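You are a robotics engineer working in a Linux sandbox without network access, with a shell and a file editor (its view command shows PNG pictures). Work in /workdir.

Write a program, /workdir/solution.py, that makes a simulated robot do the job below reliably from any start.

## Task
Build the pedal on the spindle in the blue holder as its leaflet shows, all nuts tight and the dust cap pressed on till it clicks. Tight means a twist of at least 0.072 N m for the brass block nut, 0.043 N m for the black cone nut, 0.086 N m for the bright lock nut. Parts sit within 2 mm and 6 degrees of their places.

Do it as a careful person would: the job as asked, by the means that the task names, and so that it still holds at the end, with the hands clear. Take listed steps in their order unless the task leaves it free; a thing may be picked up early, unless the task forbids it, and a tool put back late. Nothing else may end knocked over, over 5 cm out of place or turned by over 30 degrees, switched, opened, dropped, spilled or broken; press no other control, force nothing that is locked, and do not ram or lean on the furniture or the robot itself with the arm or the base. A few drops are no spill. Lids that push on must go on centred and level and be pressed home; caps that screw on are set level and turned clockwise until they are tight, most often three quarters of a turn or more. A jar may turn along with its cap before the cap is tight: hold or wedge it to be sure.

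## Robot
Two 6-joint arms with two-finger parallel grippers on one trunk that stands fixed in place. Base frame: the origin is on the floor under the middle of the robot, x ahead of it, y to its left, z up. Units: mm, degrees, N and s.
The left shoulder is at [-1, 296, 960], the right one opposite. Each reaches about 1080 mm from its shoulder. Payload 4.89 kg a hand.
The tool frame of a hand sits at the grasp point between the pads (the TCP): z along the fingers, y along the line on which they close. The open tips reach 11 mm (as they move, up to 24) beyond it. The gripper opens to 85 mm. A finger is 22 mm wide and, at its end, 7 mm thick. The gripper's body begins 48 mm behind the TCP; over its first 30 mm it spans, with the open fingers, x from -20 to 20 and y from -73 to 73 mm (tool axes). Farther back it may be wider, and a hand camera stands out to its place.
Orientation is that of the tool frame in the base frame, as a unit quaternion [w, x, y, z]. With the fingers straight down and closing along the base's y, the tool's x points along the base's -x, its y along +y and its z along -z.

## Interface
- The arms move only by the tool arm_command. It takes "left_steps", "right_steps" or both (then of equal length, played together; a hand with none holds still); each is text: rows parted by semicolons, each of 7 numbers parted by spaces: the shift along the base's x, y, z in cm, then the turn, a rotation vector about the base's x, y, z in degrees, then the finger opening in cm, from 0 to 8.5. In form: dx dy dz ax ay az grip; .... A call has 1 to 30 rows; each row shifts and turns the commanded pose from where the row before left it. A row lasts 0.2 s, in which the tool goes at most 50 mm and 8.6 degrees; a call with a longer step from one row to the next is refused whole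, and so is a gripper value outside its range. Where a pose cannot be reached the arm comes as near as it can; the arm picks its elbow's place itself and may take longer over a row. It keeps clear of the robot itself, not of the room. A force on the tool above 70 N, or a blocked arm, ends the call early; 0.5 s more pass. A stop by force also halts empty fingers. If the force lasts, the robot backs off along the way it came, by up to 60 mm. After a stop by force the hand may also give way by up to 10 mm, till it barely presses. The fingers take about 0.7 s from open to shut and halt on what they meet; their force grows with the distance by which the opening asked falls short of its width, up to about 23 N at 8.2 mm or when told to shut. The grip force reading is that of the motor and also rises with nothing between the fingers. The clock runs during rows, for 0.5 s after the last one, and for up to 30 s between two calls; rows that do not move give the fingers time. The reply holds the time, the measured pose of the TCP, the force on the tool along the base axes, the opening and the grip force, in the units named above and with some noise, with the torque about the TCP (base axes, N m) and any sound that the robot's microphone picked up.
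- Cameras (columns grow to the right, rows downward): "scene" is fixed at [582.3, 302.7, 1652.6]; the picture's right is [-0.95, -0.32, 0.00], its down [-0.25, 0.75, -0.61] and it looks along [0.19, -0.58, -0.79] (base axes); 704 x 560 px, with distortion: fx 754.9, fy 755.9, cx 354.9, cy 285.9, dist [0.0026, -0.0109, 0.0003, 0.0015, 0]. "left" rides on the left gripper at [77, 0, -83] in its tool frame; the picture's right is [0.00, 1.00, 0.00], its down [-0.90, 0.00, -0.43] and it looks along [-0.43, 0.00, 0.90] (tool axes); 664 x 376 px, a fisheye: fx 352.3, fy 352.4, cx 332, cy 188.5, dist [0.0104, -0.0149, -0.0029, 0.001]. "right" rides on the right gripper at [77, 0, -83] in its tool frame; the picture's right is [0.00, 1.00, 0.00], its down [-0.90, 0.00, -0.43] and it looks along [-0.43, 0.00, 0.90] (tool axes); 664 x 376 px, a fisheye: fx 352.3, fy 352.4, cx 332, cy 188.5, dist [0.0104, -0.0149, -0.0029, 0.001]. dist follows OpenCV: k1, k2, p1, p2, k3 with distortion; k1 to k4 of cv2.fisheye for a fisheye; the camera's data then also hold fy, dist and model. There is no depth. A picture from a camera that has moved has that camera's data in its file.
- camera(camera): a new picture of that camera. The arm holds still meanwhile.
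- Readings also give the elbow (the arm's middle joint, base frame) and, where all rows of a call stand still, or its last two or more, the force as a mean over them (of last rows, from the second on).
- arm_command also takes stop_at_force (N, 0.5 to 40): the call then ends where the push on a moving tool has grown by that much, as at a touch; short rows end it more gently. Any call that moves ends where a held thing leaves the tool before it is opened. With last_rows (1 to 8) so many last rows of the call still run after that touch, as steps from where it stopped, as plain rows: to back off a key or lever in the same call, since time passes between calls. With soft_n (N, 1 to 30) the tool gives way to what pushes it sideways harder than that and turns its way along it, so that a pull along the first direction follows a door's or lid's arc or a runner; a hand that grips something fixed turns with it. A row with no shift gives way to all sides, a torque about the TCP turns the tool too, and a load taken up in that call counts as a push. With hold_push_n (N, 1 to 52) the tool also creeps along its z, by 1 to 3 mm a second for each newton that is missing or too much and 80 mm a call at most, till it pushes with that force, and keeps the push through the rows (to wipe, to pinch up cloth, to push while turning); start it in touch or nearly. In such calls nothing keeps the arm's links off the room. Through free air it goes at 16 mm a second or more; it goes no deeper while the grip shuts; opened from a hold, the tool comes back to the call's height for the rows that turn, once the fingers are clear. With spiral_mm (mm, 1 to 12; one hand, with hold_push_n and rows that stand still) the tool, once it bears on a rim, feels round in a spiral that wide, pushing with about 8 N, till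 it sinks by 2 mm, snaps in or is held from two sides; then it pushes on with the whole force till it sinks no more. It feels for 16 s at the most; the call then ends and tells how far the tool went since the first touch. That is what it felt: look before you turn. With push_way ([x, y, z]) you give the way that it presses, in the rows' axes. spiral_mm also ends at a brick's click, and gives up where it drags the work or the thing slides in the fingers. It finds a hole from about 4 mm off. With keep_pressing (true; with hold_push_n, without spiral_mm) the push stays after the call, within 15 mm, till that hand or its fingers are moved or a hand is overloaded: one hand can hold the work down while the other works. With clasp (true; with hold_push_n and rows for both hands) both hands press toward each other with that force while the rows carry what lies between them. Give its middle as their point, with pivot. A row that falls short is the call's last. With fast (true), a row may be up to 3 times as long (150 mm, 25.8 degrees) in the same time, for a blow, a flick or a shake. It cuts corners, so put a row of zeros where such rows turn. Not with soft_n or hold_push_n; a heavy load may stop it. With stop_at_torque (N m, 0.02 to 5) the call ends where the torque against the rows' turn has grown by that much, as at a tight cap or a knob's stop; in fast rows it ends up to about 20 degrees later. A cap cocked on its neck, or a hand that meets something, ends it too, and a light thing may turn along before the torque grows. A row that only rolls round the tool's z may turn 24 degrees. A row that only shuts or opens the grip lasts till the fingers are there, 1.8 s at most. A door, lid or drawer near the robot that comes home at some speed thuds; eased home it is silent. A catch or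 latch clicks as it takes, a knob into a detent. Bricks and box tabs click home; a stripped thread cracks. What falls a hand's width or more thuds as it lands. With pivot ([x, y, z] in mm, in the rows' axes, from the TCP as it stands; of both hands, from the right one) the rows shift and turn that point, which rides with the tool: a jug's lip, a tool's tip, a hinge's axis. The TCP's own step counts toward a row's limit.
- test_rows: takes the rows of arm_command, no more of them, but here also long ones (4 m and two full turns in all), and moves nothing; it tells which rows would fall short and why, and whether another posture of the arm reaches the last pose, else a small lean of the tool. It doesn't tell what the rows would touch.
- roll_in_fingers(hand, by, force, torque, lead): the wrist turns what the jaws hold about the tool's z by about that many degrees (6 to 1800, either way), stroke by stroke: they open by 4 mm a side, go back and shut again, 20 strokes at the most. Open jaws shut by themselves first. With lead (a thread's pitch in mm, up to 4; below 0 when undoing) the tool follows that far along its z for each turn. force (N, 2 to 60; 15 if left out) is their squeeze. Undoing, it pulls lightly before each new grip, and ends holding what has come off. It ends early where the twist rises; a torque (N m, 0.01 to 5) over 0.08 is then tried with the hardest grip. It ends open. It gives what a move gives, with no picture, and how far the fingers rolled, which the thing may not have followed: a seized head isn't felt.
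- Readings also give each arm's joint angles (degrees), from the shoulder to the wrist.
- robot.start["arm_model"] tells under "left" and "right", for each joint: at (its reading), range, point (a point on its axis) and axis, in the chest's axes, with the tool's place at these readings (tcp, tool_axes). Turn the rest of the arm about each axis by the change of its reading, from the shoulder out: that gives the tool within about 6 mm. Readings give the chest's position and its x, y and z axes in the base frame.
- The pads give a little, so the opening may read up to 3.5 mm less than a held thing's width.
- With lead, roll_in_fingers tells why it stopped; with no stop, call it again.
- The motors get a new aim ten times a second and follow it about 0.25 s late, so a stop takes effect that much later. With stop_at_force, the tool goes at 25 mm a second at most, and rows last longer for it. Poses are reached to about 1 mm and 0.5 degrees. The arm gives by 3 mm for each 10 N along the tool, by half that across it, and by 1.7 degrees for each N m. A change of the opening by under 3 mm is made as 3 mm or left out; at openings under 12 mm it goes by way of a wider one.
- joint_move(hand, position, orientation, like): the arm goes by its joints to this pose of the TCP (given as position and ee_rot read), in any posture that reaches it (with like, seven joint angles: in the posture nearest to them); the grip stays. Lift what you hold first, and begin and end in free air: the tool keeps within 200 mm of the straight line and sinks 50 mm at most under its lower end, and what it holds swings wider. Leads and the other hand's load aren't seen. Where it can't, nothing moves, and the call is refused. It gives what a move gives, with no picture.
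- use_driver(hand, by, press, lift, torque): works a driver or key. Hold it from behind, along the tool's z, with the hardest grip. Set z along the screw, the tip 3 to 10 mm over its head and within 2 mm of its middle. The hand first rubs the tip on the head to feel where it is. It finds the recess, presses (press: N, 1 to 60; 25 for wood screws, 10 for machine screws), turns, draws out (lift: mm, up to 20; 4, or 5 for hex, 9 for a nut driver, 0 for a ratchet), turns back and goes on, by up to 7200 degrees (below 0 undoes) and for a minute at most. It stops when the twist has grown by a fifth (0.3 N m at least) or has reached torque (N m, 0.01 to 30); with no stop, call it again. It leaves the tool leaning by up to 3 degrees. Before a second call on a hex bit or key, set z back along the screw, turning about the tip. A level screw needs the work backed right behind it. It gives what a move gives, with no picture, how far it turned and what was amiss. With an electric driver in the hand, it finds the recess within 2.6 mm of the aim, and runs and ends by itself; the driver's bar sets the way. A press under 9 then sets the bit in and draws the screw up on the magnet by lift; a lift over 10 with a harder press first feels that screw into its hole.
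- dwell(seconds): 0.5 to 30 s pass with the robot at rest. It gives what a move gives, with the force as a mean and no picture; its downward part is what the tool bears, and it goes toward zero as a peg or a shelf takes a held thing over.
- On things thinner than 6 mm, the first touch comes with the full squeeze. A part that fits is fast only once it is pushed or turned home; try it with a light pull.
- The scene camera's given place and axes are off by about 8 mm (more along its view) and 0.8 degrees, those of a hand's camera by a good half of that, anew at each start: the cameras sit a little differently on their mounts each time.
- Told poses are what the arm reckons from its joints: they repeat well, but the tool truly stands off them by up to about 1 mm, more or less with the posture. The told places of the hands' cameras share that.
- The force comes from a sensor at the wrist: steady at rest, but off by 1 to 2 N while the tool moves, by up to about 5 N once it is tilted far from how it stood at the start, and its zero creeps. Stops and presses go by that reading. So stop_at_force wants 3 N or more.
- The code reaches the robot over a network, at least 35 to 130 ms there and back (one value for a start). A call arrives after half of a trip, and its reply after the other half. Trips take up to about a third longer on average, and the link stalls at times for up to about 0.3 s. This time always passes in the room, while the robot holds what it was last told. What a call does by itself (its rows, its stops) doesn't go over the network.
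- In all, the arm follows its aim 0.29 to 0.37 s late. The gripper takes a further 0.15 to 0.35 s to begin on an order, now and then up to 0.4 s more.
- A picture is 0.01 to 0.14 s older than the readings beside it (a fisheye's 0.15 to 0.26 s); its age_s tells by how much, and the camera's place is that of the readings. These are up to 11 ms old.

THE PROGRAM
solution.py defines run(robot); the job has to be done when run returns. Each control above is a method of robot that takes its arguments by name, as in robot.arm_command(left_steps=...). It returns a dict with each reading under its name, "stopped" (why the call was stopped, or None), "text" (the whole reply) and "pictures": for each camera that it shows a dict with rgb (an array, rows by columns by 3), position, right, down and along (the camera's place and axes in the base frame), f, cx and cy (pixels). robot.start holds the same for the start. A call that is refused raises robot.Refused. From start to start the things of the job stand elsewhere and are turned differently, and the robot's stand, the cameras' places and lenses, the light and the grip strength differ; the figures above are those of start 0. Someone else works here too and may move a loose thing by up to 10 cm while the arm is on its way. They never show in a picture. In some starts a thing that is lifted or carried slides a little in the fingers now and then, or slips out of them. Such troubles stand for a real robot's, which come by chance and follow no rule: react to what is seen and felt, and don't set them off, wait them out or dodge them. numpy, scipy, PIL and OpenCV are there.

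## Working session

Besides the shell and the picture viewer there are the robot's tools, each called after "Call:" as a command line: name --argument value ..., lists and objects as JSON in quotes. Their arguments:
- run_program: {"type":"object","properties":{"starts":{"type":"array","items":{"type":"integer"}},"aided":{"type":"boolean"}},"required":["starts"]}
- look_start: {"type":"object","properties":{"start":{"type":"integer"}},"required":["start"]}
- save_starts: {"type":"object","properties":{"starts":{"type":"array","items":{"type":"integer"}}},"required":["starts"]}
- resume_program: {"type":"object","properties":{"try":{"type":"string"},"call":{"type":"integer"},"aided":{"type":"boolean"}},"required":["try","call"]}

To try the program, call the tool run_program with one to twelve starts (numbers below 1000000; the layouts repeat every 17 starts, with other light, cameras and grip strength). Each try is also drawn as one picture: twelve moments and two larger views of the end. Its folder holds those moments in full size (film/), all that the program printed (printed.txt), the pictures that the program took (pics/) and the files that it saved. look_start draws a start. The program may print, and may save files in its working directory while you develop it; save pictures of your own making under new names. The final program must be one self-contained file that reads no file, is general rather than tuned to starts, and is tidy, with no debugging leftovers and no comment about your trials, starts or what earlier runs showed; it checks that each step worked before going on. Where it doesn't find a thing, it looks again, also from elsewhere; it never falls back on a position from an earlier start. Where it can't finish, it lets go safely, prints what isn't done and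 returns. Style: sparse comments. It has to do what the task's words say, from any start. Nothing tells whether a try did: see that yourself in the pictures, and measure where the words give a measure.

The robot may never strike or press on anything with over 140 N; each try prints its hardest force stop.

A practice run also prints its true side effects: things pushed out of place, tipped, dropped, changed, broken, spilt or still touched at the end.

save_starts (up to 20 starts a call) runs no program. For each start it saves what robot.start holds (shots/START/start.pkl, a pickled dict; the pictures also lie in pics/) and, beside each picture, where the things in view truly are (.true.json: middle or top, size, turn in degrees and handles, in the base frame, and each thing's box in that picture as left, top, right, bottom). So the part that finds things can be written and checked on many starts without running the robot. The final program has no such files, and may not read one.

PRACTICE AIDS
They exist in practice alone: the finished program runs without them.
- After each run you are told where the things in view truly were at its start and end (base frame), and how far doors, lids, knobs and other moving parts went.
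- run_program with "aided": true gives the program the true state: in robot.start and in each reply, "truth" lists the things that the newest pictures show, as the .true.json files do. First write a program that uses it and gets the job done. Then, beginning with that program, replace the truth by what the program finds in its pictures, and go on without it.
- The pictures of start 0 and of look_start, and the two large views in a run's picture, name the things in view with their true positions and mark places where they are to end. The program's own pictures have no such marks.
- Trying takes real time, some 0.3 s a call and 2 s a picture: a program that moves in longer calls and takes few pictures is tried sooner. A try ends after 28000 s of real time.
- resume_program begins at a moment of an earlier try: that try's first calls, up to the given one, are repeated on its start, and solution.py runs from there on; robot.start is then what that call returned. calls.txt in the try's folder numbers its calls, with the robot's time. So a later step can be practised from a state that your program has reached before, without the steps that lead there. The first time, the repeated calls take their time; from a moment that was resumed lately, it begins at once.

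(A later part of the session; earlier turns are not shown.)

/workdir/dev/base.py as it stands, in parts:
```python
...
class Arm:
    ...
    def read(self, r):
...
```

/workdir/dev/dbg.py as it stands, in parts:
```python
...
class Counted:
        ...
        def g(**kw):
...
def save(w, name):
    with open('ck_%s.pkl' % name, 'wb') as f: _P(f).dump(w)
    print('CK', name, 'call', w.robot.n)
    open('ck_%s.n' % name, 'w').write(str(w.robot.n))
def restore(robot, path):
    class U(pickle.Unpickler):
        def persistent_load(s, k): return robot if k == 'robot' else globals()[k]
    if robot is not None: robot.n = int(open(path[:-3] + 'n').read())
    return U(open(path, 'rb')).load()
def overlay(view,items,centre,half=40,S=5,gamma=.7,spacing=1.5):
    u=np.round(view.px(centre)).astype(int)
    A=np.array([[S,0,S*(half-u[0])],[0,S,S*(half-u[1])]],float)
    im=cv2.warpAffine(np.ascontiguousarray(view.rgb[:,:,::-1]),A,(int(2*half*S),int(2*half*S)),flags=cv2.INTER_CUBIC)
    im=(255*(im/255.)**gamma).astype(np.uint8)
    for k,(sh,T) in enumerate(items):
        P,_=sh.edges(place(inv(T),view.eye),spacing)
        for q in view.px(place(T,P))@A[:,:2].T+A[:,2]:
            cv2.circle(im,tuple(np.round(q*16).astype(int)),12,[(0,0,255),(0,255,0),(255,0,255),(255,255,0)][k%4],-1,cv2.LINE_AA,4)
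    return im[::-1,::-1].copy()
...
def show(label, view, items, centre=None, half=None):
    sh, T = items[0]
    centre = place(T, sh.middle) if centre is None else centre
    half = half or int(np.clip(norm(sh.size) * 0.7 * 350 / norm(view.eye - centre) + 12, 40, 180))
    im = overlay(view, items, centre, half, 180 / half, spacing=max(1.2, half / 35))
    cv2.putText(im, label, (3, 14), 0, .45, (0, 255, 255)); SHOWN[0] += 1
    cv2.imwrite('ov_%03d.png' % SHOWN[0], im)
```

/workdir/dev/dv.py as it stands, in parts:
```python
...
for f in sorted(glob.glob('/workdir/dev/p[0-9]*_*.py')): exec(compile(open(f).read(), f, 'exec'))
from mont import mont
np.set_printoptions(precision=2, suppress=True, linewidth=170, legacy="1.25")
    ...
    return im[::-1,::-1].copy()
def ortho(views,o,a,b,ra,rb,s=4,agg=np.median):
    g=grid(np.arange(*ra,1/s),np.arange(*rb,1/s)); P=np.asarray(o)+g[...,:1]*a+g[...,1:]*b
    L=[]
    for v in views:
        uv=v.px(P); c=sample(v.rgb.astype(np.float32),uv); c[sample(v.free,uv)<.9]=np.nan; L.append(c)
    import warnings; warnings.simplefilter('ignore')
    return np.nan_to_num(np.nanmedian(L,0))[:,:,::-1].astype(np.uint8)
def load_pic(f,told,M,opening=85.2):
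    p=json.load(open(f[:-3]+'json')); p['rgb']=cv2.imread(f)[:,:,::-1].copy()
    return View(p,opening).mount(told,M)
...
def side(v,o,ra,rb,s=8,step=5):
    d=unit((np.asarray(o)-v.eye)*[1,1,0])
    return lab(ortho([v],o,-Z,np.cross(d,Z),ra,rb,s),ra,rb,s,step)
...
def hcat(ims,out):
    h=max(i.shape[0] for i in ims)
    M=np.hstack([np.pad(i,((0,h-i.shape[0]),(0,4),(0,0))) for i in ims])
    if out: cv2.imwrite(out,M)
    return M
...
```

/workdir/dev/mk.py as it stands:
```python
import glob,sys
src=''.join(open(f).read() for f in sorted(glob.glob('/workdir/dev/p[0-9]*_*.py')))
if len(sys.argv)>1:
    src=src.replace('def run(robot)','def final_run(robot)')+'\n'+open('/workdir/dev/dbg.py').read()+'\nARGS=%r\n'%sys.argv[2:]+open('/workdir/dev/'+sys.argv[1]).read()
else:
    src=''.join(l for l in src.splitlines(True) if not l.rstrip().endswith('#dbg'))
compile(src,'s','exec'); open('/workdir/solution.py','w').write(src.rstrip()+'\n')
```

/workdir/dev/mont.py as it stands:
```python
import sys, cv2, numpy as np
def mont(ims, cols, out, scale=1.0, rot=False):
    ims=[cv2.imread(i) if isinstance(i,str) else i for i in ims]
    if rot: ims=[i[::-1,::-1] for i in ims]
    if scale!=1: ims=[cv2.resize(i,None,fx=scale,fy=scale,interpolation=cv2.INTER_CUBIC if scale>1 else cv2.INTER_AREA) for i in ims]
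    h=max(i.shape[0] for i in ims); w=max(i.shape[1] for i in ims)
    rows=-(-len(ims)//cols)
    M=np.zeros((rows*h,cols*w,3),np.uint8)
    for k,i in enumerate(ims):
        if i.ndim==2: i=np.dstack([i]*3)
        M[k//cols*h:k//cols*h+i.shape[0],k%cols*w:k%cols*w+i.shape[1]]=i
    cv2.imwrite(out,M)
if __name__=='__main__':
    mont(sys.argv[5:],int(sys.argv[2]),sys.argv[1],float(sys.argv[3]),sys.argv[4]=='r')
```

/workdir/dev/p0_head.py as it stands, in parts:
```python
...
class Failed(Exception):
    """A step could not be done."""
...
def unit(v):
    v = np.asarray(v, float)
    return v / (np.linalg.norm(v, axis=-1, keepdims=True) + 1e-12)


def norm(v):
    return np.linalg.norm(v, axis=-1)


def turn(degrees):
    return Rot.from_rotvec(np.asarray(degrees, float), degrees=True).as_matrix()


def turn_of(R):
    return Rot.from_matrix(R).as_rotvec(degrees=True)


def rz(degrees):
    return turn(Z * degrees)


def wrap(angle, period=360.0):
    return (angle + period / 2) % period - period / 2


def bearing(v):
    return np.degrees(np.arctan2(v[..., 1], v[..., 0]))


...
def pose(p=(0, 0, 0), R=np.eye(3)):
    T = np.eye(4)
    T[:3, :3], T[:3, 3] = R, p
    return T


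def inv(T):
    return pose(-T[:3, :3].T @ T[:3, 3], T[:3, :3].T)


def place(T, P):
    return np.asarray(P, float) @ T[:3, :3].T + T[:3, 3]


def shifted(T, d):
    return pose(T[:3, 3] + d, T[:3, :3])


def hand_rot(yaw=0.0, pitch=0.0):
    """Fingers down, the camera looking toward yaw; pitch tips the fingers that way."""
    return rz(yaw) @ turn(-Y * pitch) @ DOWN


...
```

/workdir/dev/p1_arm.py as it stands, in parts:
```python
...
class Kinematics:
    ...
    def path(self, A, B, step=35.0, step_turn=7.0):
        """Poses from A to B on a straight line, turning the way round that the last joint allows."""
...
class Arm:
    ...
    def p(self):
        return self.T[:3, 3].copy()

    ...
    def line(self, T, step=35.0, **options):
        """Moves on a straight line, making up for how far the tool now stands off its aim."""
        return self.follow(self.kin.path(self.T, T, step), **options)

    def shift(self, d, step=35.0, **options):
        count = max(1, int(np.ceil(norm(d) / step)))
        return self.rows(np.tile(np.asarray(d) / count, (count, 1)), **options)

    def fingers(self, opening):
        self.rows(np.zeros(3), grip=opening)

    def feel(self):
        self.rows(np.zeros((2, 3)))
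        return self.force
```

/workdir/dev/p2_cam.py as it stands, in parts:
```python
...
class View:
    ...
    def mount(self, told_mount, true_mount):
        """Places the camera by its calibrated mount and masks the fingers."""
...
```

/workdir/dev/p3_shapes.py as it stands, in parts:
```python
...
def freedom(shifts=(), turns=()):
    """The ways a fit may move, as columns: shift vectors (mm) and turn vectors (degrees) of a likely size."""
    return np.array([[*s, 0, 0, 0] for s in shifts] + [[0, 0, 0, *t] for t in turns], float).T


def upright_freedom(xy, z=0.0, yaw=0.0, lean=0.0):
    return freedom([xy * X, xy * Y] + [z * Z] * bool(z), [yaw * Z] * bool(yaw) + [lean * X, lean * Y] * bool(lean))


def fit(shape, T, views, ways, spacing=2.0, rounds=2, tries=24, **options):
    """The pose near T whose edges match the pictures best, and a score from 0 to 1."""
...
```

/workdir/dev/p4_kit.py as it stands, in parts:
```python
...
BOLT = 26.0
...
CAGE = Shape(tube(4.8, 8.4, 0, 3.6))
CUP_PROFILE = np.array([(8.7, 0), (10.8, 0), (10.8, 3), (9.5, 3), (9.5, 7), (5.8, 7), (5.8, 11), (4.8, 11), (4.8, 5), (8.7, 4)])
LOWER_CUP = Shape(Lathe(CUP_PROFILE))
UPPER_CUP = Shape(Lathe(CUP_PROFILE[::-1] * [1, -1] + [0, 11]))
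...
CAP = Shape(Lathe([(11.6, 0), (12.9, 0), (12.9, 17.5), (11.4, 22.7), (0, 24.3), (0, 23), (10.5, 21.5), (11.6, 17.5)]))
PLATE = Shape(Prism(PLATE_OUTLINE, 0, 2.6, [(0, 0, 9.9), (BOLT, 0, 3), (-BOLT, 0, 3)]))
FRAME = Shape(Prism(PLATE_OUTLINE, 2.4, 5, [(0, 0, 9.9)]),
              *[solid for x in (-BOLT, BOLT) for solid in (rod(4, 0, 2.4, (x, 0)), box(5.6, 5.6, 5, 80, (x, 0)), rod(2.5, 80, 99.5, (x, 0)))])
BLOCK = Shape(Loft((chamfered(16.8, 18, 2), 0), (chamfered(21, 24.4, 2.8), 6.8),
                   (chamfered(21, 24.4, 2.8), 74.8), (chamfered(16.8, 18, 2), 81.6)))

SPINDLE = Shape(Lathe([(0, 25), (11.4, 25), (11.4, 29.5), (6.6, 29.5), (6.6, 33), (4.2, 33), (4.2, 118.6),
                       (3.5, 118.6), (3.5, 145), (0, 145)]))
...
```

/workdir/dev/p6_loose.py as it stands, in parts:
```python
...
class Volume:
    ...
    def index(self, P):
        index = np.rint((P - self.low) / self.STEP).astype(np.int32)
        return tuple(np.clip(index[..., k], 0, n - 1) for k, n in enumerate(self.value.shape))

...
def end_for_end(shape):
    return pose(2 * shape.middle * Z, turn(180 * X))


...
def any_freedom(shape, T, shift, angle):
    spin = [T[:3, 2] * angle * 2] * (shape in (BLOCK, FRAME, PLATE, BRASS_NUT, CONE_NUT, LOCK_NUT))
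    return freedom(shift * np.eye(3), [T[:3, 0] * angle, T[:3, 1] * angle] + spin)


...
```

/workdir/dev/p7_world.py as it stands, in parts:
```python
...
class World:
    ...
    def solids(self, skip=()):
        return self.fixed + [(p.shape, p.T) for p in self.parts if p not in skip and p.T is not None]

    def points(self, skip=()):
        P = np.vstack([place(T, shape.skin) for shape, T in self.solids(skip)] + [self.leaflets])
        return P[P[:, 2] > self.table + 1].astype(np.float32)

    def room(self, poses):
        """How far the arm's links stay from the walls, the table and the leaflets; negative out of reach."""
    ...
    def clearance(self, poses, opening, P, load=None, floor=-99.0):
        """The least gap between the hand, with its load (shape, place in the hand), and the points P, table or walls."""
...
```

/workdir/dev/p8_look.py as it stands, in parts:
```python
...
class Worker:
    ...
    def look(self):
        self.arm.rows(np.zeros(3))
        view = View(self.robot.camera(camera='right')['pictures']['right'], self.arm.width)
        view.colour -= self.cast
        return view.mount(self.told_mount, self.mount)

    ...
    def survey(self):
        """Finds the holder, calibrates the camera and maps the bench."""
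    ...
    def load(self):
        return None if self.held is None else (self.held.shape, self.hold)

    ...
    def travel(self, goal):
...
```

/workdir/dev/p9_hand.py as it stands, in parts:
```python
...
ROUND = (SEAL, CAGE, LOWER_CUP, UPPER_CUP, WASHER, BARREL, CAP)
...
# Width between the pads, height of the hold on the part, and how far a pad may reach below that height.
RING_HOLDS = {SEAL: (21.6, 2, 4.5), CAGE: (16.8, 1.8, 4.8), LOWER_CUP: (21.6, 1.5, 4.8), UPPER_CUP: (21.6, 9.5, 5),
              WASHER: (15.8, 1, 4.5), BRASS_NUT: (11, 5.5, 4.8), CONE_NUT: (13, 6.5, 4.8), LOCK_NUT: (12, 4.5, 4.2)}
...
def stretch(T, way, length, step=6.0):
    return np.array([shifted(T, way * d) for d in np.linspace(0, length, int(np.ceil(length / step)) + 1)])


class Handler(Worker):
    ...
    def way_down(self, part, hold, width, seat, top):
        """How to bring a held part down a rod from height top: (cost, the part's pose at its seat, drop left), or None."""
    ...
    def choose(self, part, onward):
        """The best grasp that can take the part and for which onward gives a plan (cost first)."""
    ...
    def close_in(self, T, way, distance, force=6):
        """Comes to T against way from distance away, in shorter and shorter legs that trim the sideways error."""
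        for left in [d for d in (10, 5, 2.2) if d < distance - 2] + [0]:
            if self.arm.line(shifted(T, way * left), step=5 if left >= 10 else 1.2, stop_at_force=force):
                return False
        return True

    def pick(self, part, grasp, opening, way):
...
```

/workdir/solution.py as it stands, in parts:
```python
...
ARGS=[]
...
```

Call:
run_program --starts '[0]'

```text
start 0: the program ran to its end; ended at 251 s after 163 calls; force stops 0; side effects: none; picture: runs/013_start0/film.png
truly, at the start (base frame, mm): dust seal middle [774.0, -515.0, 759.0], turned -77.0 degrees; ball cage middle [760.0, -451.0, 759.0], turned -77.0 degrees; ball cage middle [867.0, -360.0, 759.0], turned -77.0 degrees; pedal cup middle [836.0, -500.0, 762.0], turned -77.0 degrees; pedal cup middle [821.0, -437.0, 758.0], turned -77.0 degrees; pedal cage frame middle [932.0, -219.0, 790.0], turned -145.0 degrees; chrome barrel middle [769.0, -149.0, 792.0], turned -94.0 degrees; tread block middle [992.0, -8.0, 781.0], turned -93.0 degrees; tread block middle [989.0, -118.0, 762.0], turned -5.0 degrees; outer end plate middle [846.0, -57.0, 759.0], turned -94.0 degrees; spindle washer middle [896.0, -486.0, 758.0], turned -77.0 degrees; brass block nut middle [724.0, -18.0, 761.0], turned -94.0 degrees; brass block nut middle [719.0, -78.0, 761.0], turned -94.0 degrees; black cone nut middle [881.0, -423.0, 761.0], turned -77.0 degrees; bright lock nut middle [957.0, -462.0, 760.0], turned -77.0 degrees; black dust cap middle [717.0, -261.0, 752.0], turned -77.0 degrees
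truly, at the end (base frame, mm): dust seal middle [825.0, -265.0, 772.0], turned -77.0 degrees; ball cage middle [867.0, -360.0, 759.0], turned -77.0 degrees; pedal cup middle [825.0, -264.0, 779.0], turned -76.0 degrees; pedal cup middle [821.0, -437.0, 758.0], turned -77.0 degrees; pedal cage frame middle [932.0, -219.0, 790.0], turned -145.0 degrees; chrome barrel middle [769.0, -149.0, 792.0], turned -94.0 degrees; tread block middle [992.0, -8.0, 781.0], turned -93.0 degrees; tread block middle [989.0, -118.0, 762.0], turned -5.0 degrees; outer end plate middle [846.0, -57.0, 759.0], turned -94.0 degrees; spindle washer middle [896.0, -486.0, 758.0], turned -77.0 degrees; brass block nut middle [724.0, -18.0, 761.0], turned -94.0 degrees; brass block nut middle [719.0, -78.0, 761.0], turned -94.0 degrees; black cone nut middle [881.0, -423.0, 761.0], turned -77.0 degrees; bright lock nut middle [957.0, -462.0, 760.0], turned -77.0 degrees; black dust cap middle [717.0, -261.0, 752.0], turned -77.0 degrees; block board middle [819.0, -90.0, 754.0], turned -94.0 degrees
CK survey call 73
dust seal plan 0.8 0.0 0.7502846769343762 3.0
  pre dust seal [ 0.43 -1.17  0.  ] 0.63 pitch -35 yaw 88.0 31.6 [0. 0. 1.]
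  at [-0.72 -0.09  0.14]
  width 21.9 21.6 [-0.24 -1.06 -0.01]
  lifted 21.9 [-0.1 -1.3 -0.6]
  inhand [-0.37  0.66 -0.  ] 1.7 0.73 spindle [ 0.36 -0.29  0.  ] 0.66
  entry True [-0.45  0.11 -0.21] [-0.38 -1.01 -0.23]
  down None 33.311215599133334 3.0 [-1.53 -1.38  2.92]
  seat 28.965816620585883 0.5606938542402132
CK seal call 103
ball cage plan 0.9 0.0 1.0002846769343758 4.0
  pre ball cage [ 0.03 -0.63  0.  ] 0.73 pitch -35 yaw 88.0 26.8 [0. 0. 1.]
  at [-0.03  0.4   0.53]
  width 15.1 16.8 [-0.19 -1.08  0.03]
  lifted 15.1 [ 0.  -0.9 -0.8]
  inhand [0.17 0.68 0.  ] 1.6 0.67 spindle [ 0.27 -0.26  0.  ] 0.58
  entry True [ 0.25  0.09 -0.5 ] [-0.34 -0.99 -0.2 ]
  down None 36.84758101276259 4.0 [-0.88 -1.41  0.46]
  seat 28.143003161101205 0.4477767475176787
CK cage call 133
lower cup plan 0.9 0.0 1.0002846769343763 4.0
  pre lower cup [ 0.66 -1.33  0.  ] 0.29 pitch -35 yaw 88.0 31.6 [0. 0. 1.]
  at [0.25 0.18 0.04]
  width 22.4 21.6 [-0.3  -0.86 -0.04]
  lifted 22.4 [-0.3 -0.9 -0.6]
  inhand [-1.23  0.59  0.02] 5.1 0.47 spindle [-0.2  -0.45  0.  ] 0.56
  entry True [-0.19 -0.39  1.27] [-0.41 -1.01 -0.46]
  down stopped in row 9 (right hand): the force on the tool changed by as much as was asked; the commanded pose now lies on the row's line, as far along as the tool got 115.7216164174547 4.0 [-0.41 -1.13 -0.59]
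  seat 33.170764247517354 0.3339699538630756
CK cup call 163
```

```bash
cd /workdir; python dev/mont.py pics/m.png 4 1 n runs/013_start0/ov_*.png; sed -n '/^15[0-9] /p' runs/013_start0/log.txt | cut -c1-330
```

```text
150 231.3 arm_command {'right_steps': '1 rows -0.0606 -0.0406 -0.3666 0.3423 -0.2450 -0.1300 1.2', 'stop_at_force': 3} -> p [824.4, -258.3, 913.0] w 22.4 F [0.1, -0.9, -0.2] M [0.06, 0.01, -0.04] | None | {}
151 233.0 arm_command {'right_steps': '5 rows 0.0119 -0.0021 -0.1093 -0.0852 0.0024 -0.0274 1.26', 'stop_at_force': 3} -> p [824.7, -258.4, 907.4] w 22.4 F [0.1, -1.2, 0.2] M [0.13, 0.02, -0.03] | None | {}
152 234.4 arm_command {'right_steps': '3 rows 0.0098 -0.0002 -0.0889 0.0289 0.0772 0.1577 1.2600', 'stop_at_force': 3} -> p [825.6, -257.9, 903.4] w 22.4 F [-0.3, -1.1, -0.7] M [0.04, -0.02, -0.02] | None | {}
153 235.4 arm_command {'right_steps': '1 rows -0.0606 -0.0506 -0.0866 0.2937 -0.2939 -0.0263 1.2', 'stop_at_force': 3} -> p [824.8, -258.8, 903.8] w 22.4 F [-0.3, -1.3, -0.8] M [0.07, -0.03, -0.01] | None | {}
154 236.5 arm_command {'right_steps': '2 rows 0.0000 0.0000 0.0000 0.0000 0.0000 0.0000 1.2600; '} -> p [824.7, -259.0, 903.3] w 22.4 F [-0.41, -1.01, -0.46] M [0.07, -0.06, 0.02] | None | {}
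155 238.9 arm_command {'right_steps': '27 rows 0.0011 0.0022 -0.3862 -0.0148 0.0071 -0.0043 1.260', 'stop_at_force': 4} -> p [825.1, -258.8, 877.3] w 22.4 F [-0.3, -1.1, -0.7] M [0.06, -0.04, -0.03] | stopped in row 9 (right hand): the force on the tool changed by as much as was asked; the commanded pose now lies on the row's li
156 240.1 arm_command {'right_steps': '2 rows 0.0000 0.0000 0.0000 0.0000 0.0000 0.0000 1.2600; '} -> p [825.0, -258.8, 877.6] w 22.4 F [-0.41, -1.13, -0.59] M [0.09, -0.07, 0.0] | None | {}
157 241.0 arm_command {'right_steps': '1 rows 0.0000 0.0000 0.0000 0.0000 0.0000 0.0000 1.2600'} -> p [825.0, -258.8, 877.6] w 22.4 F [-0.43, -1.14, -0.6] M [0.06, -0.04, -0.02] | None | {}
159 242.5 arm_command {'right_steps': '1 rows 0.0000 0.0000 0.0000 0.0000 0.0000 0.0000 2.8600'} -> p [825.0, -258.8, 877.6] w 28.4 F [-0.44, -1.14, -0.55] M [0.05, -0.07, 0.01] | None | {}
```

View /workdir/pics/m.png

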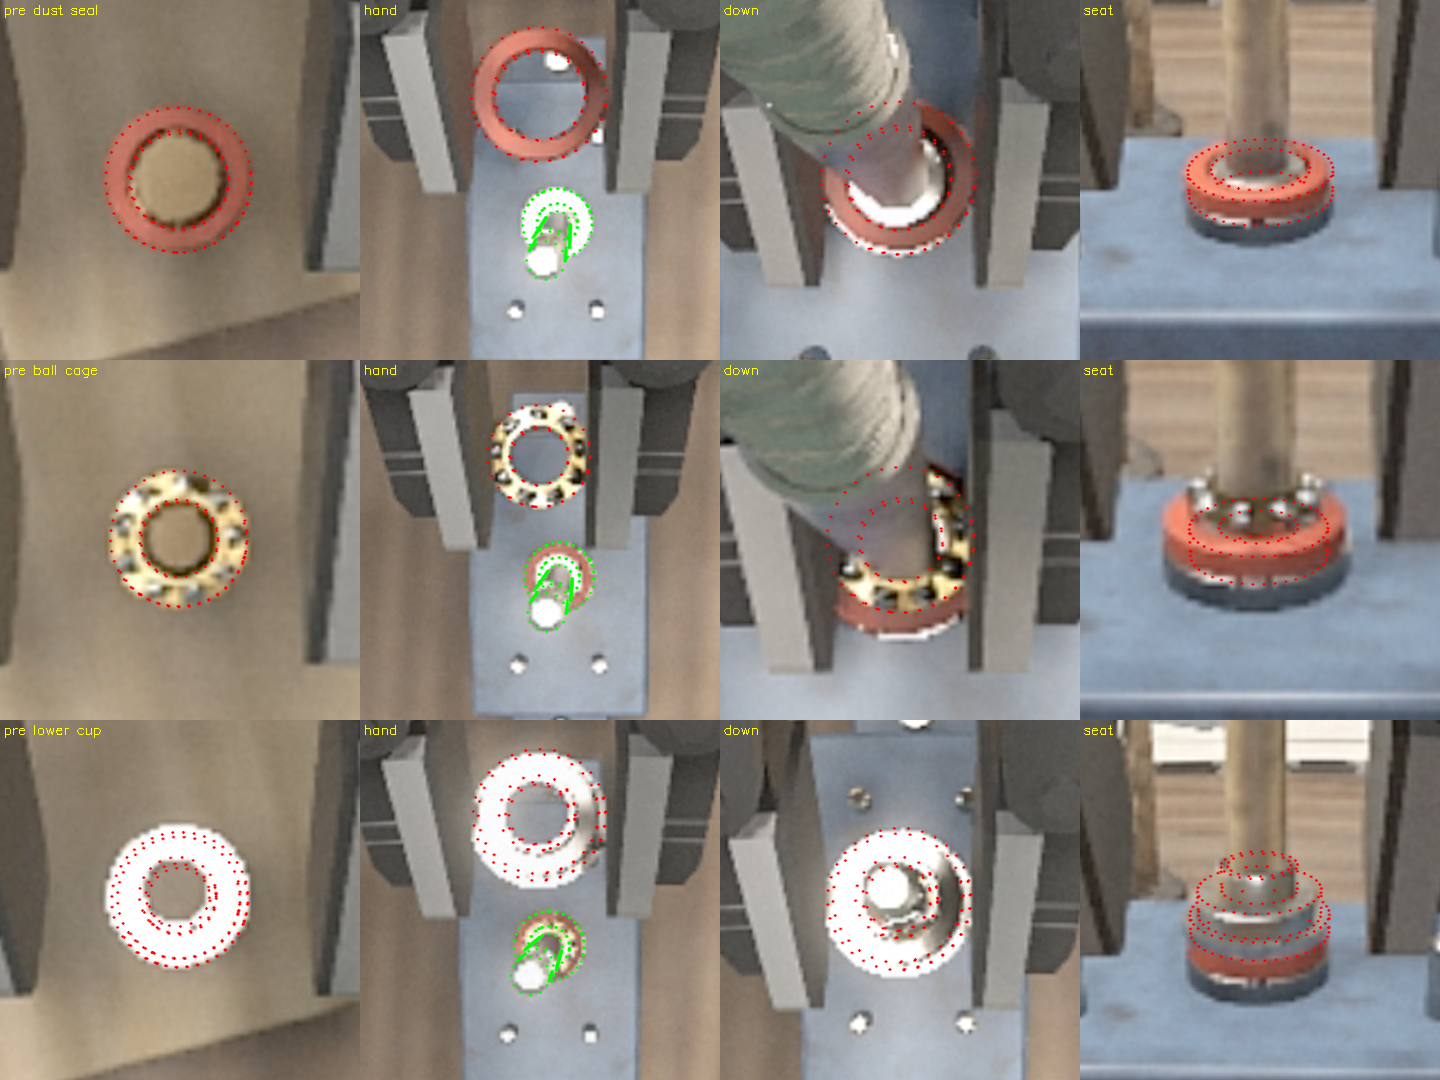

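```bash
cd /workdir/dev; python - <<'E'
s=open('dv.py').read()
a=s.index('def overlay('); b=s.index('def ortho(')
s=s[:a]+s[b:]
s=s.replace("from mont import mont","exec(compile(open('/workdir/dev/dbg.py').read(),'dbg.py','exec'))\nfrom mont import mont")
s+='''def ck(run,name): return restore(None,glob.glob(f'/workdir/runs/{run}*/ck_{name}.pkl')[0])
def pic(run,n,w,opening=None):
    d=glob.glob(f'/workdir/runs/{run}*')[0]
    if opening is None:
        opening=[float(l.split(' w ')[1].split()[0]) for l in open(d+'/log.txt') if int(l.split()[0])<n][-1]
    v=load_pic(f'{d}/pics/{n:03d}_right.png',w.told_mount,w.mount,opening); v.colour-=w.cast; return v
def picnums(run): return [int(os.path.basename(f)[:3]) for f in sorted(glob.glob(f'/workdir/runs/{run}*/pics/*_right.png'))]
'''
open('dv.py','w').write(s)
E
cat > t3.py <<'E'
from dv import *
w=ck('013_start0','cup'); N=picnums('013_start0')[-12:]; print(N)
o=w.world.holder[:3,3]
hcat([side(pic('013_start0',n,w),o,(-52,-20),(-15,15),16,2) for n in (N[3],N[7],N[11])],'../pics/m.png')
v=pic('013_start0',N[3],w); print(v.eye-o)
E
python t3.py
```

```text
[91, 105, 117, 123, 128, 141, 152, 158, 162, 175, 186, 191]
[-153.02   -6.18  104.68]
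```

View /workdir/pics/m.png

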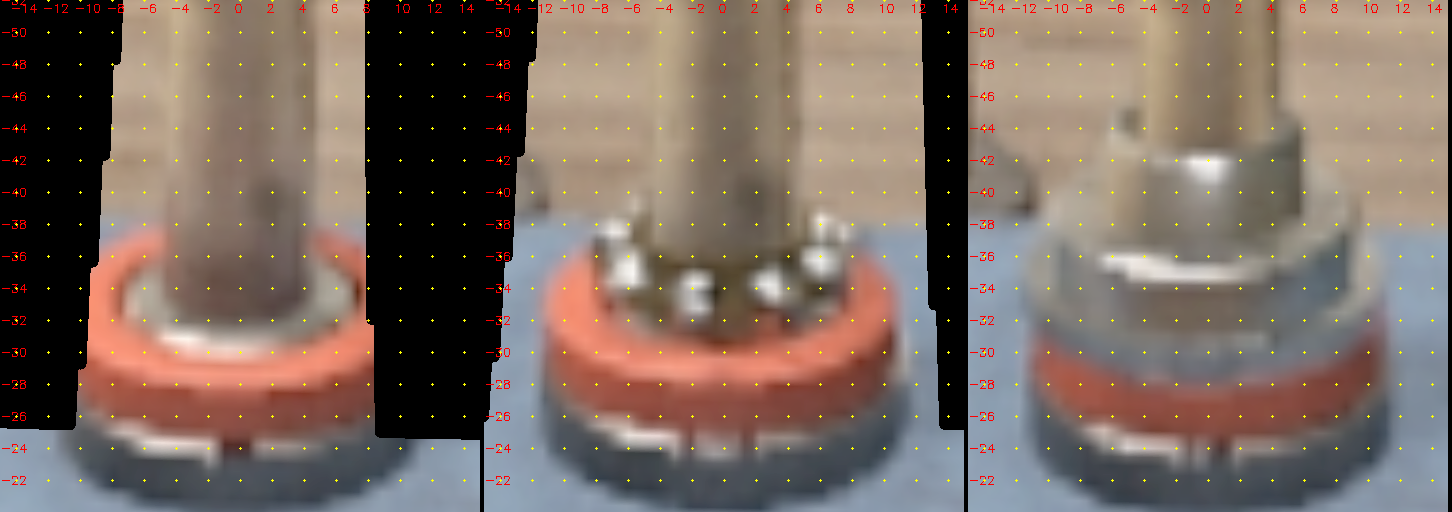

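```bash
cd /workdir/dev
python - <<'E'
s=open('p4_kit.py').read()
a=s.index('CUP_PROFILE ='); b=s.index('LOWER_CUP =')
s=s[:a]+'''CUP_PROFILE = np.array([(8.6, 0), (11, 0), (11, 1.8), (9.4, 1.8), (9.4, 6.1), (5.9, 6.1), (5.9, 11), (4.8, 11), (4.8, 4.6), (8.6, 4.6)])
'''+s[b:]
s=s.replace("(11.4, 29.5), (6.6, 29.5), (6.6, 33), (4.2, 33)","(11.4, 29.4), (6.9, 29.4), (6.9, 33.2), (4.2, 33.2)")
open('p4_kit.py','w').write(s)
s=open('p9_hand.py').read()
s=s.replace("SEAL: (21.6, 2, 4.5), CAGE: (16.8, 1.8, 4.8), LOWER_CUP: (21.6, 1.5, 4.8), UPPER_CUP: (21.6, 9.5, 5)","SEAL: (22, 2, 4.5), CAGE: (16.4, 1.8, 4.8), LOWER_CUP: (22, 0.9, 4.5), UPPER_CUP: (22, 10.1, 4.5)")
open('p9_hand.py','w').write(s)
E
mv p9_hand.py p91_hand.py; mv p8_look.py p90_look.py
cat > p92_job.py <<'E'
# ---------------------------------------------------------------- building

SPINDLE_TOP = 145.0
SEARCH = [(0.8 * r * np.cos(t), 0.8 * r * np.sin(t), 0) for r, count in ((1, 6), (2, 10)) for t in np.arange(count) * 2 * np.pi / count]


class Builder(Handler):
    def part(self, name, fitted=False):
        return next(p for p in self.world.parts if p.name == name and p.fitted == fitted)

    def sight(self, part, seat, top, guide):
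        """Looks at the held part and the rod's tip in one picture; returns the seat as seen from here."""
        world = self.world
        T = shifted(seat, Z * (top + 10 - seat[2, 3])) @ inv(self.hold)
        self.travel(shifted(T, -28 * unit(T[:3, 0] * [1, 1, 0])))
        view = self.look()
        P, side = view.tool @ self.hold, view.tool[:3, 1]
        ahead = np.cross(side, Z)
        tall = part.shape.size[2] > 20
        ways = freedom([0.6 * side, 1.2 * ahead] + [1.5 * Z] * tall, [1.5 * side] * (tall or part.shape is PLATE) + [Z] * (part.shape is PLATE))
        Q, score = fit(part.shape, P, [view], ways, 1.0 + tall)
        self.hold = inv(view.tool) @ Q
        others = [(part.shape, Q)] + [(p.shape, p.T) for p in world.parts if p.fitted and p is not guide]
        shape, at = (SPINDLE, world.holder) if guide is None else (guide.shape, guide.T)
        H, found = fit(shape, at, [view], upright_freedom(1, 0, 1.5 * (guide is not None)), 1.0, others=others)
        print('  inhand', (place(Q, part.shape.middle) - place(P, part.shape.middle)) @ np.array([ahead, side, Z]).T, 'turn', turn_of(Q[:3, :3] @ P[:3, :3].T) @ np.array([ahead, side, Z]).T, round(score, 2), 'rod', H[:3, 3] - at[:3, 3], wrap(bearing(H[:, 0]) - bearing(at[:, 0])).round(1), round(found, 2))  #dbg
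        show('hand', view, [(part.shape, Q), (shape, H)], place(Q, part.shape.middle * .6) - 10 * ahead, 110 if tall or part.shape is PLATE else 75)  #dbg
        return H @ inv(at) @ seat

    def lower(self, seat, top, drop):
        """Brings the held part down the rod, feeling round where it catches; returns how far above its seat it ends."""
        arm = self.arm
        at = lambda z, d=0: shifted(seat, Z * (z - seat[2, 3]) + d) @ inv(self.hold)
        height = lambda: (arm.T @ self.hold)[2, 3]
        end, offset = seat[2, 3] + drop, np.zeros(3)
        arm.line(at(top + 10))
        passed = self.close_in(at(max(top - 4, end)), Z, 14, 3)
        for _ in range(4):
            if passed and height() > end + 0.7:
                passed = not arm.line(at(end, offset), step=4, stop_at_force=4)
            print('  lower', passed, (height() - self.world.table).round(1), (end - self.world.table).round(1), arm.p - at(height(), offset)[:3, 3], arm.feel())  #dbg
            if passed or height() < end + 1.2:
                break
            stuck = height()
            for d in SEARCH:
                arm.line(at(stuck + 3, offset + d))
                passed = not arm.line(at(max(stuck - 3, end), offset + d), step=1.2, stop_at_force=3)
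                print('   try', np.round(d, 1), passed, (height() - stuck).round(1))  #dbg
                if passed:
                    offset = offset + d
                    break
            else:
                break
        return height() - seat[2, 3]

    def take_for(self, part, seat, top):
        """Picks a part up with a hold that can bring it to its seat."""
        plan = self.choose(part, lambda g: self.way_down(part, inv(g.G), g.width, seat, top))
        print(part.name, 'plan', plan and (round(plan[0], 1), plan[1].pitch, plan[2], round(plan[3][0], 1), plan[3][2]))  #dbg
        if plan is None or plan[3][2] > 12:
            self.stand_up(part)
            plan = self.choose(part, lambda g: self.way_down(part, inv(g.G), g.width, seat, top))
            print(part.name, 'plan', plan and (round(plan[0], 1), plan[1].pitch, plan[2], round(plan[3][0], 1), plan[3][2]))  #dbg
        _, grasp, (_, opening, way), _ = plan
        self.pick(part, grasp, opening, way)
        return grasp

    def let_go(self, part, T, width):
        self.arm.fingers(width + 7)
        self.held, part.T = None, T
        self.arm.shift(-40 * self.arm.T[:3, 2], step=10)

    def way_to_stand(self, part, grasp):
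        """A free spot on the table where a part held so can be stood up: (cost, its pose there), or None."""
        world = self.world
        P = world.points([part])
        spots = [place(world.site, [ahead, left, 0]) for ahead in (-130, -190, -250, -310) for left in (0, 70, -70, 140, -140, 210)]
        for number, spot in enumerate(spots):
            if norm((P - spot)[:, :2]).min() < 60:
                continue
            for yaw in (90, 270, 0, 180):
                upright = pose(spot, rz(yaw + bearing(world.site[:, 0])))
                T = upright @ grasp.G
                if (part.shape in ROUND or yaw % 180 == 90) and world.room(stretch(T, Z, 60)).min() > 10 \
                        and world.clearance(stretch(T, -T[:3, 2], 40), grasp.width + 10, P, floor=3) >= 3:
                    return number / 10, upright
        return None

    def stand_up(self, part):
        """Stands a part upright on a free spot, where it can be taken from above."""
        plans = []
        for T in [part.T] + [part.T @ end_for_end(BLOCK)] * (part.shape is BLOCK):
            part.T = T
            plans.append((self.choose(part, lambda g: self.way_to_stand(part, g)), T))
        plans = [plan for plan in plans if plan[0]]
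        if not plans:
            raise Failed('the %s cannot be reached' % part.name)
        (_, grasp, (_, opening, way), (_, upright)), part.T = min(plans, key=lambda plan: plan[0][0])
        print(' stand', grasp.pitch, grasp.G[:3, 3], opening, way, upright[:3, 3])  #dbg
        self.pick(part, grasp, opening, way)
        self.travel(shifted(upright, 25 * Z) @ inv(self.hold))
        view = self.look()
        P, side = view.tool @ self.hold, view.tool[:3, 1]
        Q, score = fit(part.shape, P, [view], freedom([0.6 * side, 2 * np.cross(side, Z), 2 * Z], [3 * side]), 2.0)
        print('  inhand', Q[:3, 3] - P[:3, 3], turn_of(Q[:3, :3] @ P[:3, :3].T), round(score, 2))  #dbg
        show('stand', view, [(part.shape, Q)])  #dbg
        self.hold = inv(view.tool) @ Q
        self.arm.line(shifted(upright, 7 * Z) @ inv(self.hold), step=6)
        stopped = self.arm.line(shifted(upright, -5 * Z) @ inv(self.hold), step=1.2, stop_at_force=3)
        print('  set', bool(stopped), (self.arm.T @ self.hold)[:3, 3] - upright[:3, 3], self.arm.feel())  #dbg
        self.let_go(part, upright, grasp.width + 4)
        self.inspect(part)

    def viewpoints(self, point, count, distance=150):
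        """Clear tool poses from which the camera sees a point from different sides."""
        world, found = self.world, []
        P = world.points([self.held])
        start = bearing(-self.arm.T[:3, 0])
        for steep, reach in ((55, distance), (40, distance + 25), (70, distance + 50), (40, distance + 70), (25, distance + 90)):
            for yaw in sorted(range(-180, 180, 30), key=lambda yaw: abs(wrap(yaw - start)) + abs(yaw) / 2):
                way = rz(yaw) @ turn(Y * steep) @ X
                T = pose(R=hand_rot(yaw, 72 - steep))
                T[:3, 3] = point - reach * way - T[:3, :3] @ self.mount[:3, 3]
                if (all(abs(wrap(yaw - other)) >= 60 for other, _ in found) and world.room(T) > 5
                        and world.clearance(T, 85, P, self.load()) >= 10):
                    found.append((yaw, T))
                    if len(found) == count:
                        return [T for _, T in found]
        return [T for _, T in found]

    def views_of(self, point, count):
        views = []
        self.arm.fingers(60)
        for T in self.viewpoints(point, count):
            self.travel(T)
            views.append(self.look())
        return views

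    def inspect(self, part):
        """Measures a loose part's pose from close by."""
        views = self.views_of(part.middle, 2)
        T, score = fit(part.shape, part.T, views, any_freedom(part.shape, part.T, 2, 2), 2.0, others=self.world.solids([part])[:1])
        print('  inspect', part.name, place(T, part.shape.middle) - part.middle, turn_of(T[:3, :3] @ part.T[:3, :3].T), round(score, 2))  #dbg
        for view in views: show('inspect', view, [(part.shape, T)])  #dbg
        part.T = T

    def slide_on(self, name, seat, guide=None):
        part = self.part(name)
        top = self.world.table + SPINDLE_TOP if guide is None else guide.T[2, 3] + FRAME.size[2]
        if part.shape in (FRAME, BLOCK, CAP):
            self.inspect(part)
            if part.shape is BLOCK and part.T[2, 2] < 0:
                part.T = part.T @ end_for_end(BLOCK)
        grasp = self.take_for(part, seat, top)
        _, seat, drop = self.way_down(part, self.hold, grasp.width, seat, top)
        seat = self.sight(part, seat, top, guide)
        left = self.lower(seat, top, drop)
        show('down', self.look(), [(part.shape, self.arm.T @ self.hold)])  #dbg
        self.let_go(part, seat, grasp.width)
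        part.fitted = True
        views = self.views_of(part.middle, 2)
        others = [(p.shape, p.T) for p in self.world.parts if p.fitted and p is not part]
        T, score = fit(part.shape, seat, views, upright_freedom(0.5, 1, 2 * (part.shape not in ROUND)), 1.5, others=others)
        print('  seat', round(left, 1), T[:3, 3] - seat[:3, 3], wrap(bearing(T[:, 0]) - bearing(seat[:, 0])).round(1), round(score, 2))  #dbg
        for view in views: show('seat', view, [(part.shape, T)])  #dbg
        if part.shape is FRAME:
            part.T = T


E
cat > x3.py <<'E'
def steps(w):
    H=w.world.holder; on=lambda z: H@pose([0,0,z])
    fr=lambda: w.part('frame',True)
    return [('seal',lambda:w.slide_on('dust seal',on(29.4))),('cage',lambda:w.slide_on('ball cage',on(33.2))),('cup',lambda:w.slide_on('lower cup',on(33.3))),
      ('frame',lambda:w.slide_on('frame',on(32.7))),('barrel',lambda:w.slide_on('barrel',on(39.4))),
      ('block1',lambda:w.slide_on('tread block',fr().T@pose([BOLT,0,5]),fr())),('block2',lambda:w.slide_on('tread block',fr().T@pose([-BOLT,0,5]),fr())),
      ('plate',lambda:w.slide_on('end plate',fr().T@pose([0,0,86.7]),fr()))]
def run(robot):
    robot=Counted(robot); first,last=ARGS[:2]
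    if first=='start':
        w=Builder(robot); w.survey(); save(w,'survey'); first='survey'
    else:
        w=restore(robot,glob.glob('/workdir/runs/%s*/ck_%s.pkl'%(ARGS[2],first))[0]); w.__class__=Builder
    S=steps(w); names=['survey']+[n for n,_ in S]
    for n,f in S[names.index(first):names.index(last)]:
        f(); save(w,n)
E
python mk.py x3.py cup barrel 013_start0; cat ../runs/013_start0/ck_cup.n; tail -2 ../runs/013_start0/calls.txt
```

```text
163162 250.9 s arm_command
163 251.0 s camera
```

Call:
resume_program --try "013_start0" --call 163

```text
start 0: the program crashed; ended at 286 s after 22 calls; force stops 0; side effects: pd frame is still touched; picture: runs/014_start0/film.png
truly, at the start (base frame, mm): dust seal middle [774.0, -515.0, 759.0], turned -77.0 degrees; ball cage middle [760.0, -451.0, 759.0], turned -77.0 degrees; ball cage middle [867.0, -360.0, 759.0], turned -77.0 degrees; pedal cup middle [836.0, -500.0, 762.0], turned -77.0 degrees; pedal cup middle [821.0, -437.0, 758.0], turned -77.0 degrees; pedal cage frame middle [932.0, -219.0, 790.0], turned -145.0 degrees; chrome barrel middle [769.0, -149.0, 792.0], turned -94.0 degrees; tread block middle [992.0, -8.0, 781.0], turned -93.0 degrees; tread block middle [989.0, -118.0, 762.0], turned -5.0 degrees; outer end plate middle [846.0, -57.0, 759.0], turned -94.0 degrees; spindle washer middle [896.0, -486.0, 758.0], turned -77.0 degrees; brass block nut middle [724.0, -18.0, 761.0], turned -94.0 degrees; brass block nut middle [719.0, -78.0, 761.0], turned -94.0 degrees; black cone nut middle [881.0, -423.0, 761.0], turned -77.0 degrees; bright lock nut middle [957.0, -462.0, 760.0], turned -77.0 degrees; black dust cap middle [717.0, -261.0, 752.0],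 turned -77.0 degrees
truly, at the end (base frame, mm): dust seal middle [825.0, -265.0, 772.0], turned -77.0 degrees; ball cage middle [867.0, -360.0, 759.0], turned -77.0 degrees; pedal cup middle [825.0, -264.0, 779.0], turned -76.0 degrees; pedal cup middle [821.0, -437.0, 758.0], turned -77.0 degrees; pedal cage frame middle [852.0, -264.0, 944.0], turned 90.0 degrees; chrome barrel middle [769.0, -149.0, 792.0], turned -94.0 degrees; tread block middle [992.0, -8.0, 781.0], turned -93.0 degrees; tread block middle [989.0, -118.0, 762.0], turned -5.0 degrees; outer end plate middle [846.0, -57.0, 759.0], turned -94.0 degrees; spindle washer middle [896.0, -486.0, 758.0], turned -77.0 degrees; brass block nut middle [724.0, -18.0, 761.0], turned -94.0 degrees; brass block nut middle [719.0, -78.0, 761.0], turned -94.0 degrees; black cone nut middle [881.0, -423.0, 761.0], turned -77.0 degrees; bright lock nut middle [957.0, -462.0, 760.0], turned -77.0 degrees; black dust cap middle [717.0, -261.0, 752.0], turned -77.0 degrees; bearing board middle [852.0, -430.0, 750.0], turned -77.0 degrees
  inspect frame [-0.51  0.2   0.35] [-0.2   0.   -0.19] 0.53
frame plan (1.4, 0, (0.0, 67.6, array([0., 0., 1.])), 1.0, 0.0)
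  pre frame [-0.1  -0.16  0.  ] 0.61 pitch 0 yaw 124.0 67.6 [0. 0. 1.]
  at [ 0.65 -0.18 -0.22]
  width 57.1 57.6 [-0.46 -0.31  0.49]
  lifted 57.1 [-0.3  0.  -1. ]
Traceback (most recent call last):
  File "solution.py", line 1511, in run
    f(); save(w,n)
    ~^^
  File "solution.py", line 1500, in <lambda>
    ('frame',lambda:w.slide_on('frame',on(32.7))),('barrel',lambda:w.slide_on('barrel',on(39.4))),
                    ~~~~~~~~~~^^^^^^^^^^^^^^^^^^
  File "solution.py", line 1427, in slide_on
    seat = self.sight(part, seat, top, guide)
  File "solution.py", line 1291, in sight
    ways = freedom([0.6 * side, 1.2 * ahead] + [1.5 * Z] * tall, [1.5 * side] * (tall or part.shape is PLATE) + [Z] * (part.shape is PLATE))
                                               ~~~~~~~~~~^~~~~~
TypeError: can't multiply sequence by non-int of type 'numpy.bool'
```

```bash
cd /workdir/dev; sed -i 's/tall = part.shape.size\[2\] > 20/tall = part.shape in (FRAME, BARREL, BLOCK, CAP)/' p92_job.py; python mk.py x3.py cup barrel 013_start0; wc -l p*_*.py
```

```text
   98 p0_head.py
  124 p1_arm.py
  132 p2_cam.py
  262 p3_shapes.py
   45 p4_kit.py
  102 p5_scene.py
  128 p6_loose.py
   81 p7_world.py
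  146 p90_look.py
  153 p91_hand.py
  169 p92_job.py
 1440 total
```

Call:
resume_program --try "013_start0" --call 163

```text
start 0: the program ran to its end; ended at 368 s after 79 calls; force stops 0; side effects: none; picture: runs/015_start0/film.png
truly, at the start (base frame, mm): dust seal middle [774.0, -515.0, 759.0], turned -77.0 degrees; ball cage middle [760.0, -451.0, 759.0], turned -77.0 degrees; ball cage middle [867.0, -360.0, 759.0], turned -77.0 degrees; pedal cup middle [836.0, -500.0, 762.0], turned -77.0 degrees; pedal cup middle [821.0, -437.0, 758.0], turned -77.0 degrees; pedal cage frame middle [932.0, -219.0, 790.0], turned -145.0 degrees; chrome barrel middle [769.0, -149.0, 792.0], turned -94.0 degrees; tread block middle [992.0, -8.0, 781.0], turned -93.0 degrees; tread block middle [989.0, -118.0, 762.0], turned -5.0 degrees; outer end plate middle [846.0, -57.0, 759.0], turned -94.0 degrees; spindle washer middle [896.0, -486.0, 758.0], turned -77.0 degrees; brass block nut middle [724.0, -18.0, 761.0], turned -94.0 degrees; brass block nut middle [719.0, -78.0, 761.0], turned -94.0 degrees; black cone nut middle [881.0, -423.0, 761.0], turned -77.0 degrees; bright lock nut middle [957.0, -462.0, 760.0], turned -77.0 degrees; black dust cap middle [717.0, -261.0, 752.0], turned -77.0 degrees
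truly, at the end (base frame, mm): ball cage middle [867.0, -360.0, 759.0], turned -77.0 degrees; pedal cup middle [826.0, -265.0, 779.0], turned -73.0 degrees; pedal cup middle [821.0, -437.0, 758.0], turned -77.0 degrees; pedal cage frame middle [826.0, -265.0, 823.0], turned 90.0 degrees; chrome barrel middle [826.0, -264.0, 820.0], turned -90.0 degrees; tread block middle [992.0, -8.0, 781.0], turned -93.0 degrees; tread block middle [989.0, -118.0, 762.0], turned -5.0 degrees; outer end plate middle [846.0, -57.0, 759.0], turned -94.0 degrees; spindle washer middle [896.0, -486.0, 758.0], turned -77.0 degrees; brass block nut middle [724.0, -18.0, 761.0], turned -94.0 degrees; brass block nut middle [719.0, -78.0, 761.0], turned -94.0 degrees; black cone nut middle [881.0, -423.0, 761.0], turned -77.0 degrees; bright lock nut middle [957.0, -462.0, 760.0], turned -77.0 degrees; black dust cap middle [717.0, -261.0, 752.0], turned -77.0 degrees; block board middle [819.0, -90.0, 754.0], turned -94.0 degrees; bearing board middle [852.0, -430.0, 750.0], turned -77.0 degrees
  inspect frame [-0.44  0.32  0.46] [-0.11  0.   -0.32] 0.53
frame plan (1.4, 0, (0.0, 67.6, array([0., 0., 1.])), 1.0, 0.0)
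  pre frame [-0.02 -0.57  0.  ] 0.65 pitch 0 yaw 124.0 67.6 [0. 0. 1.]
  at [-0.9   0.46 -0.33]
  width 57.1 57.6 [-0.41 -0.3   0.9 ]
  lifted 57.1 [-0.4 -0.1 -0.9]
  inhand [-1.09  1.49 -0.01] turn [ 0.   -0.49  0.  ] 0.57 rod [ 0.31 -0.32  0.  ] 0.0 0.67
  lower False 38.0 32.7 [ 0.32 -0.47 -0.01] [-0.19  0.09  0.53]
   try [0.8 0.  0. ] False -0.1
   try [0.4 0.7 0. ] True -2.3
  lower False 33.7 32.7 [0.22 0.04 0.01] [-0.64  0.02  0.59]
  seat 1.0 [0.86 0.41 1.04] -0.2 0.48
CK frame call 209
barrel plan (0.5, -15, (0.0, 26, array([0., 0., 1.])), 0.0, 0.0)
  pre barrel [-1.21 -1.31  0.  ] 0.47 pitch -15 yaw 86.0 26 [0. 0. 1.]
  at [-0.05  0.78 -0.35]
  width 15.6 16 [-0.36 -0.36  0.1 ]
  lifted 15.6 [-0.4 -0.6 -1. ]
  inhand [-0.44  0.37  0.49] turn [ 0.   -0.11  0.  ] 0.63 rod [0.42 0.3  0.  ] 0.0 0.63
  lower True 39.9 39.4 [-0.15 -0.35  0.  ] [-0.71 -0.35  0.08]
  seat 0.6 [ 0.34  0.29 -1.03] 0.0 0.56
CK barrel call 242
```

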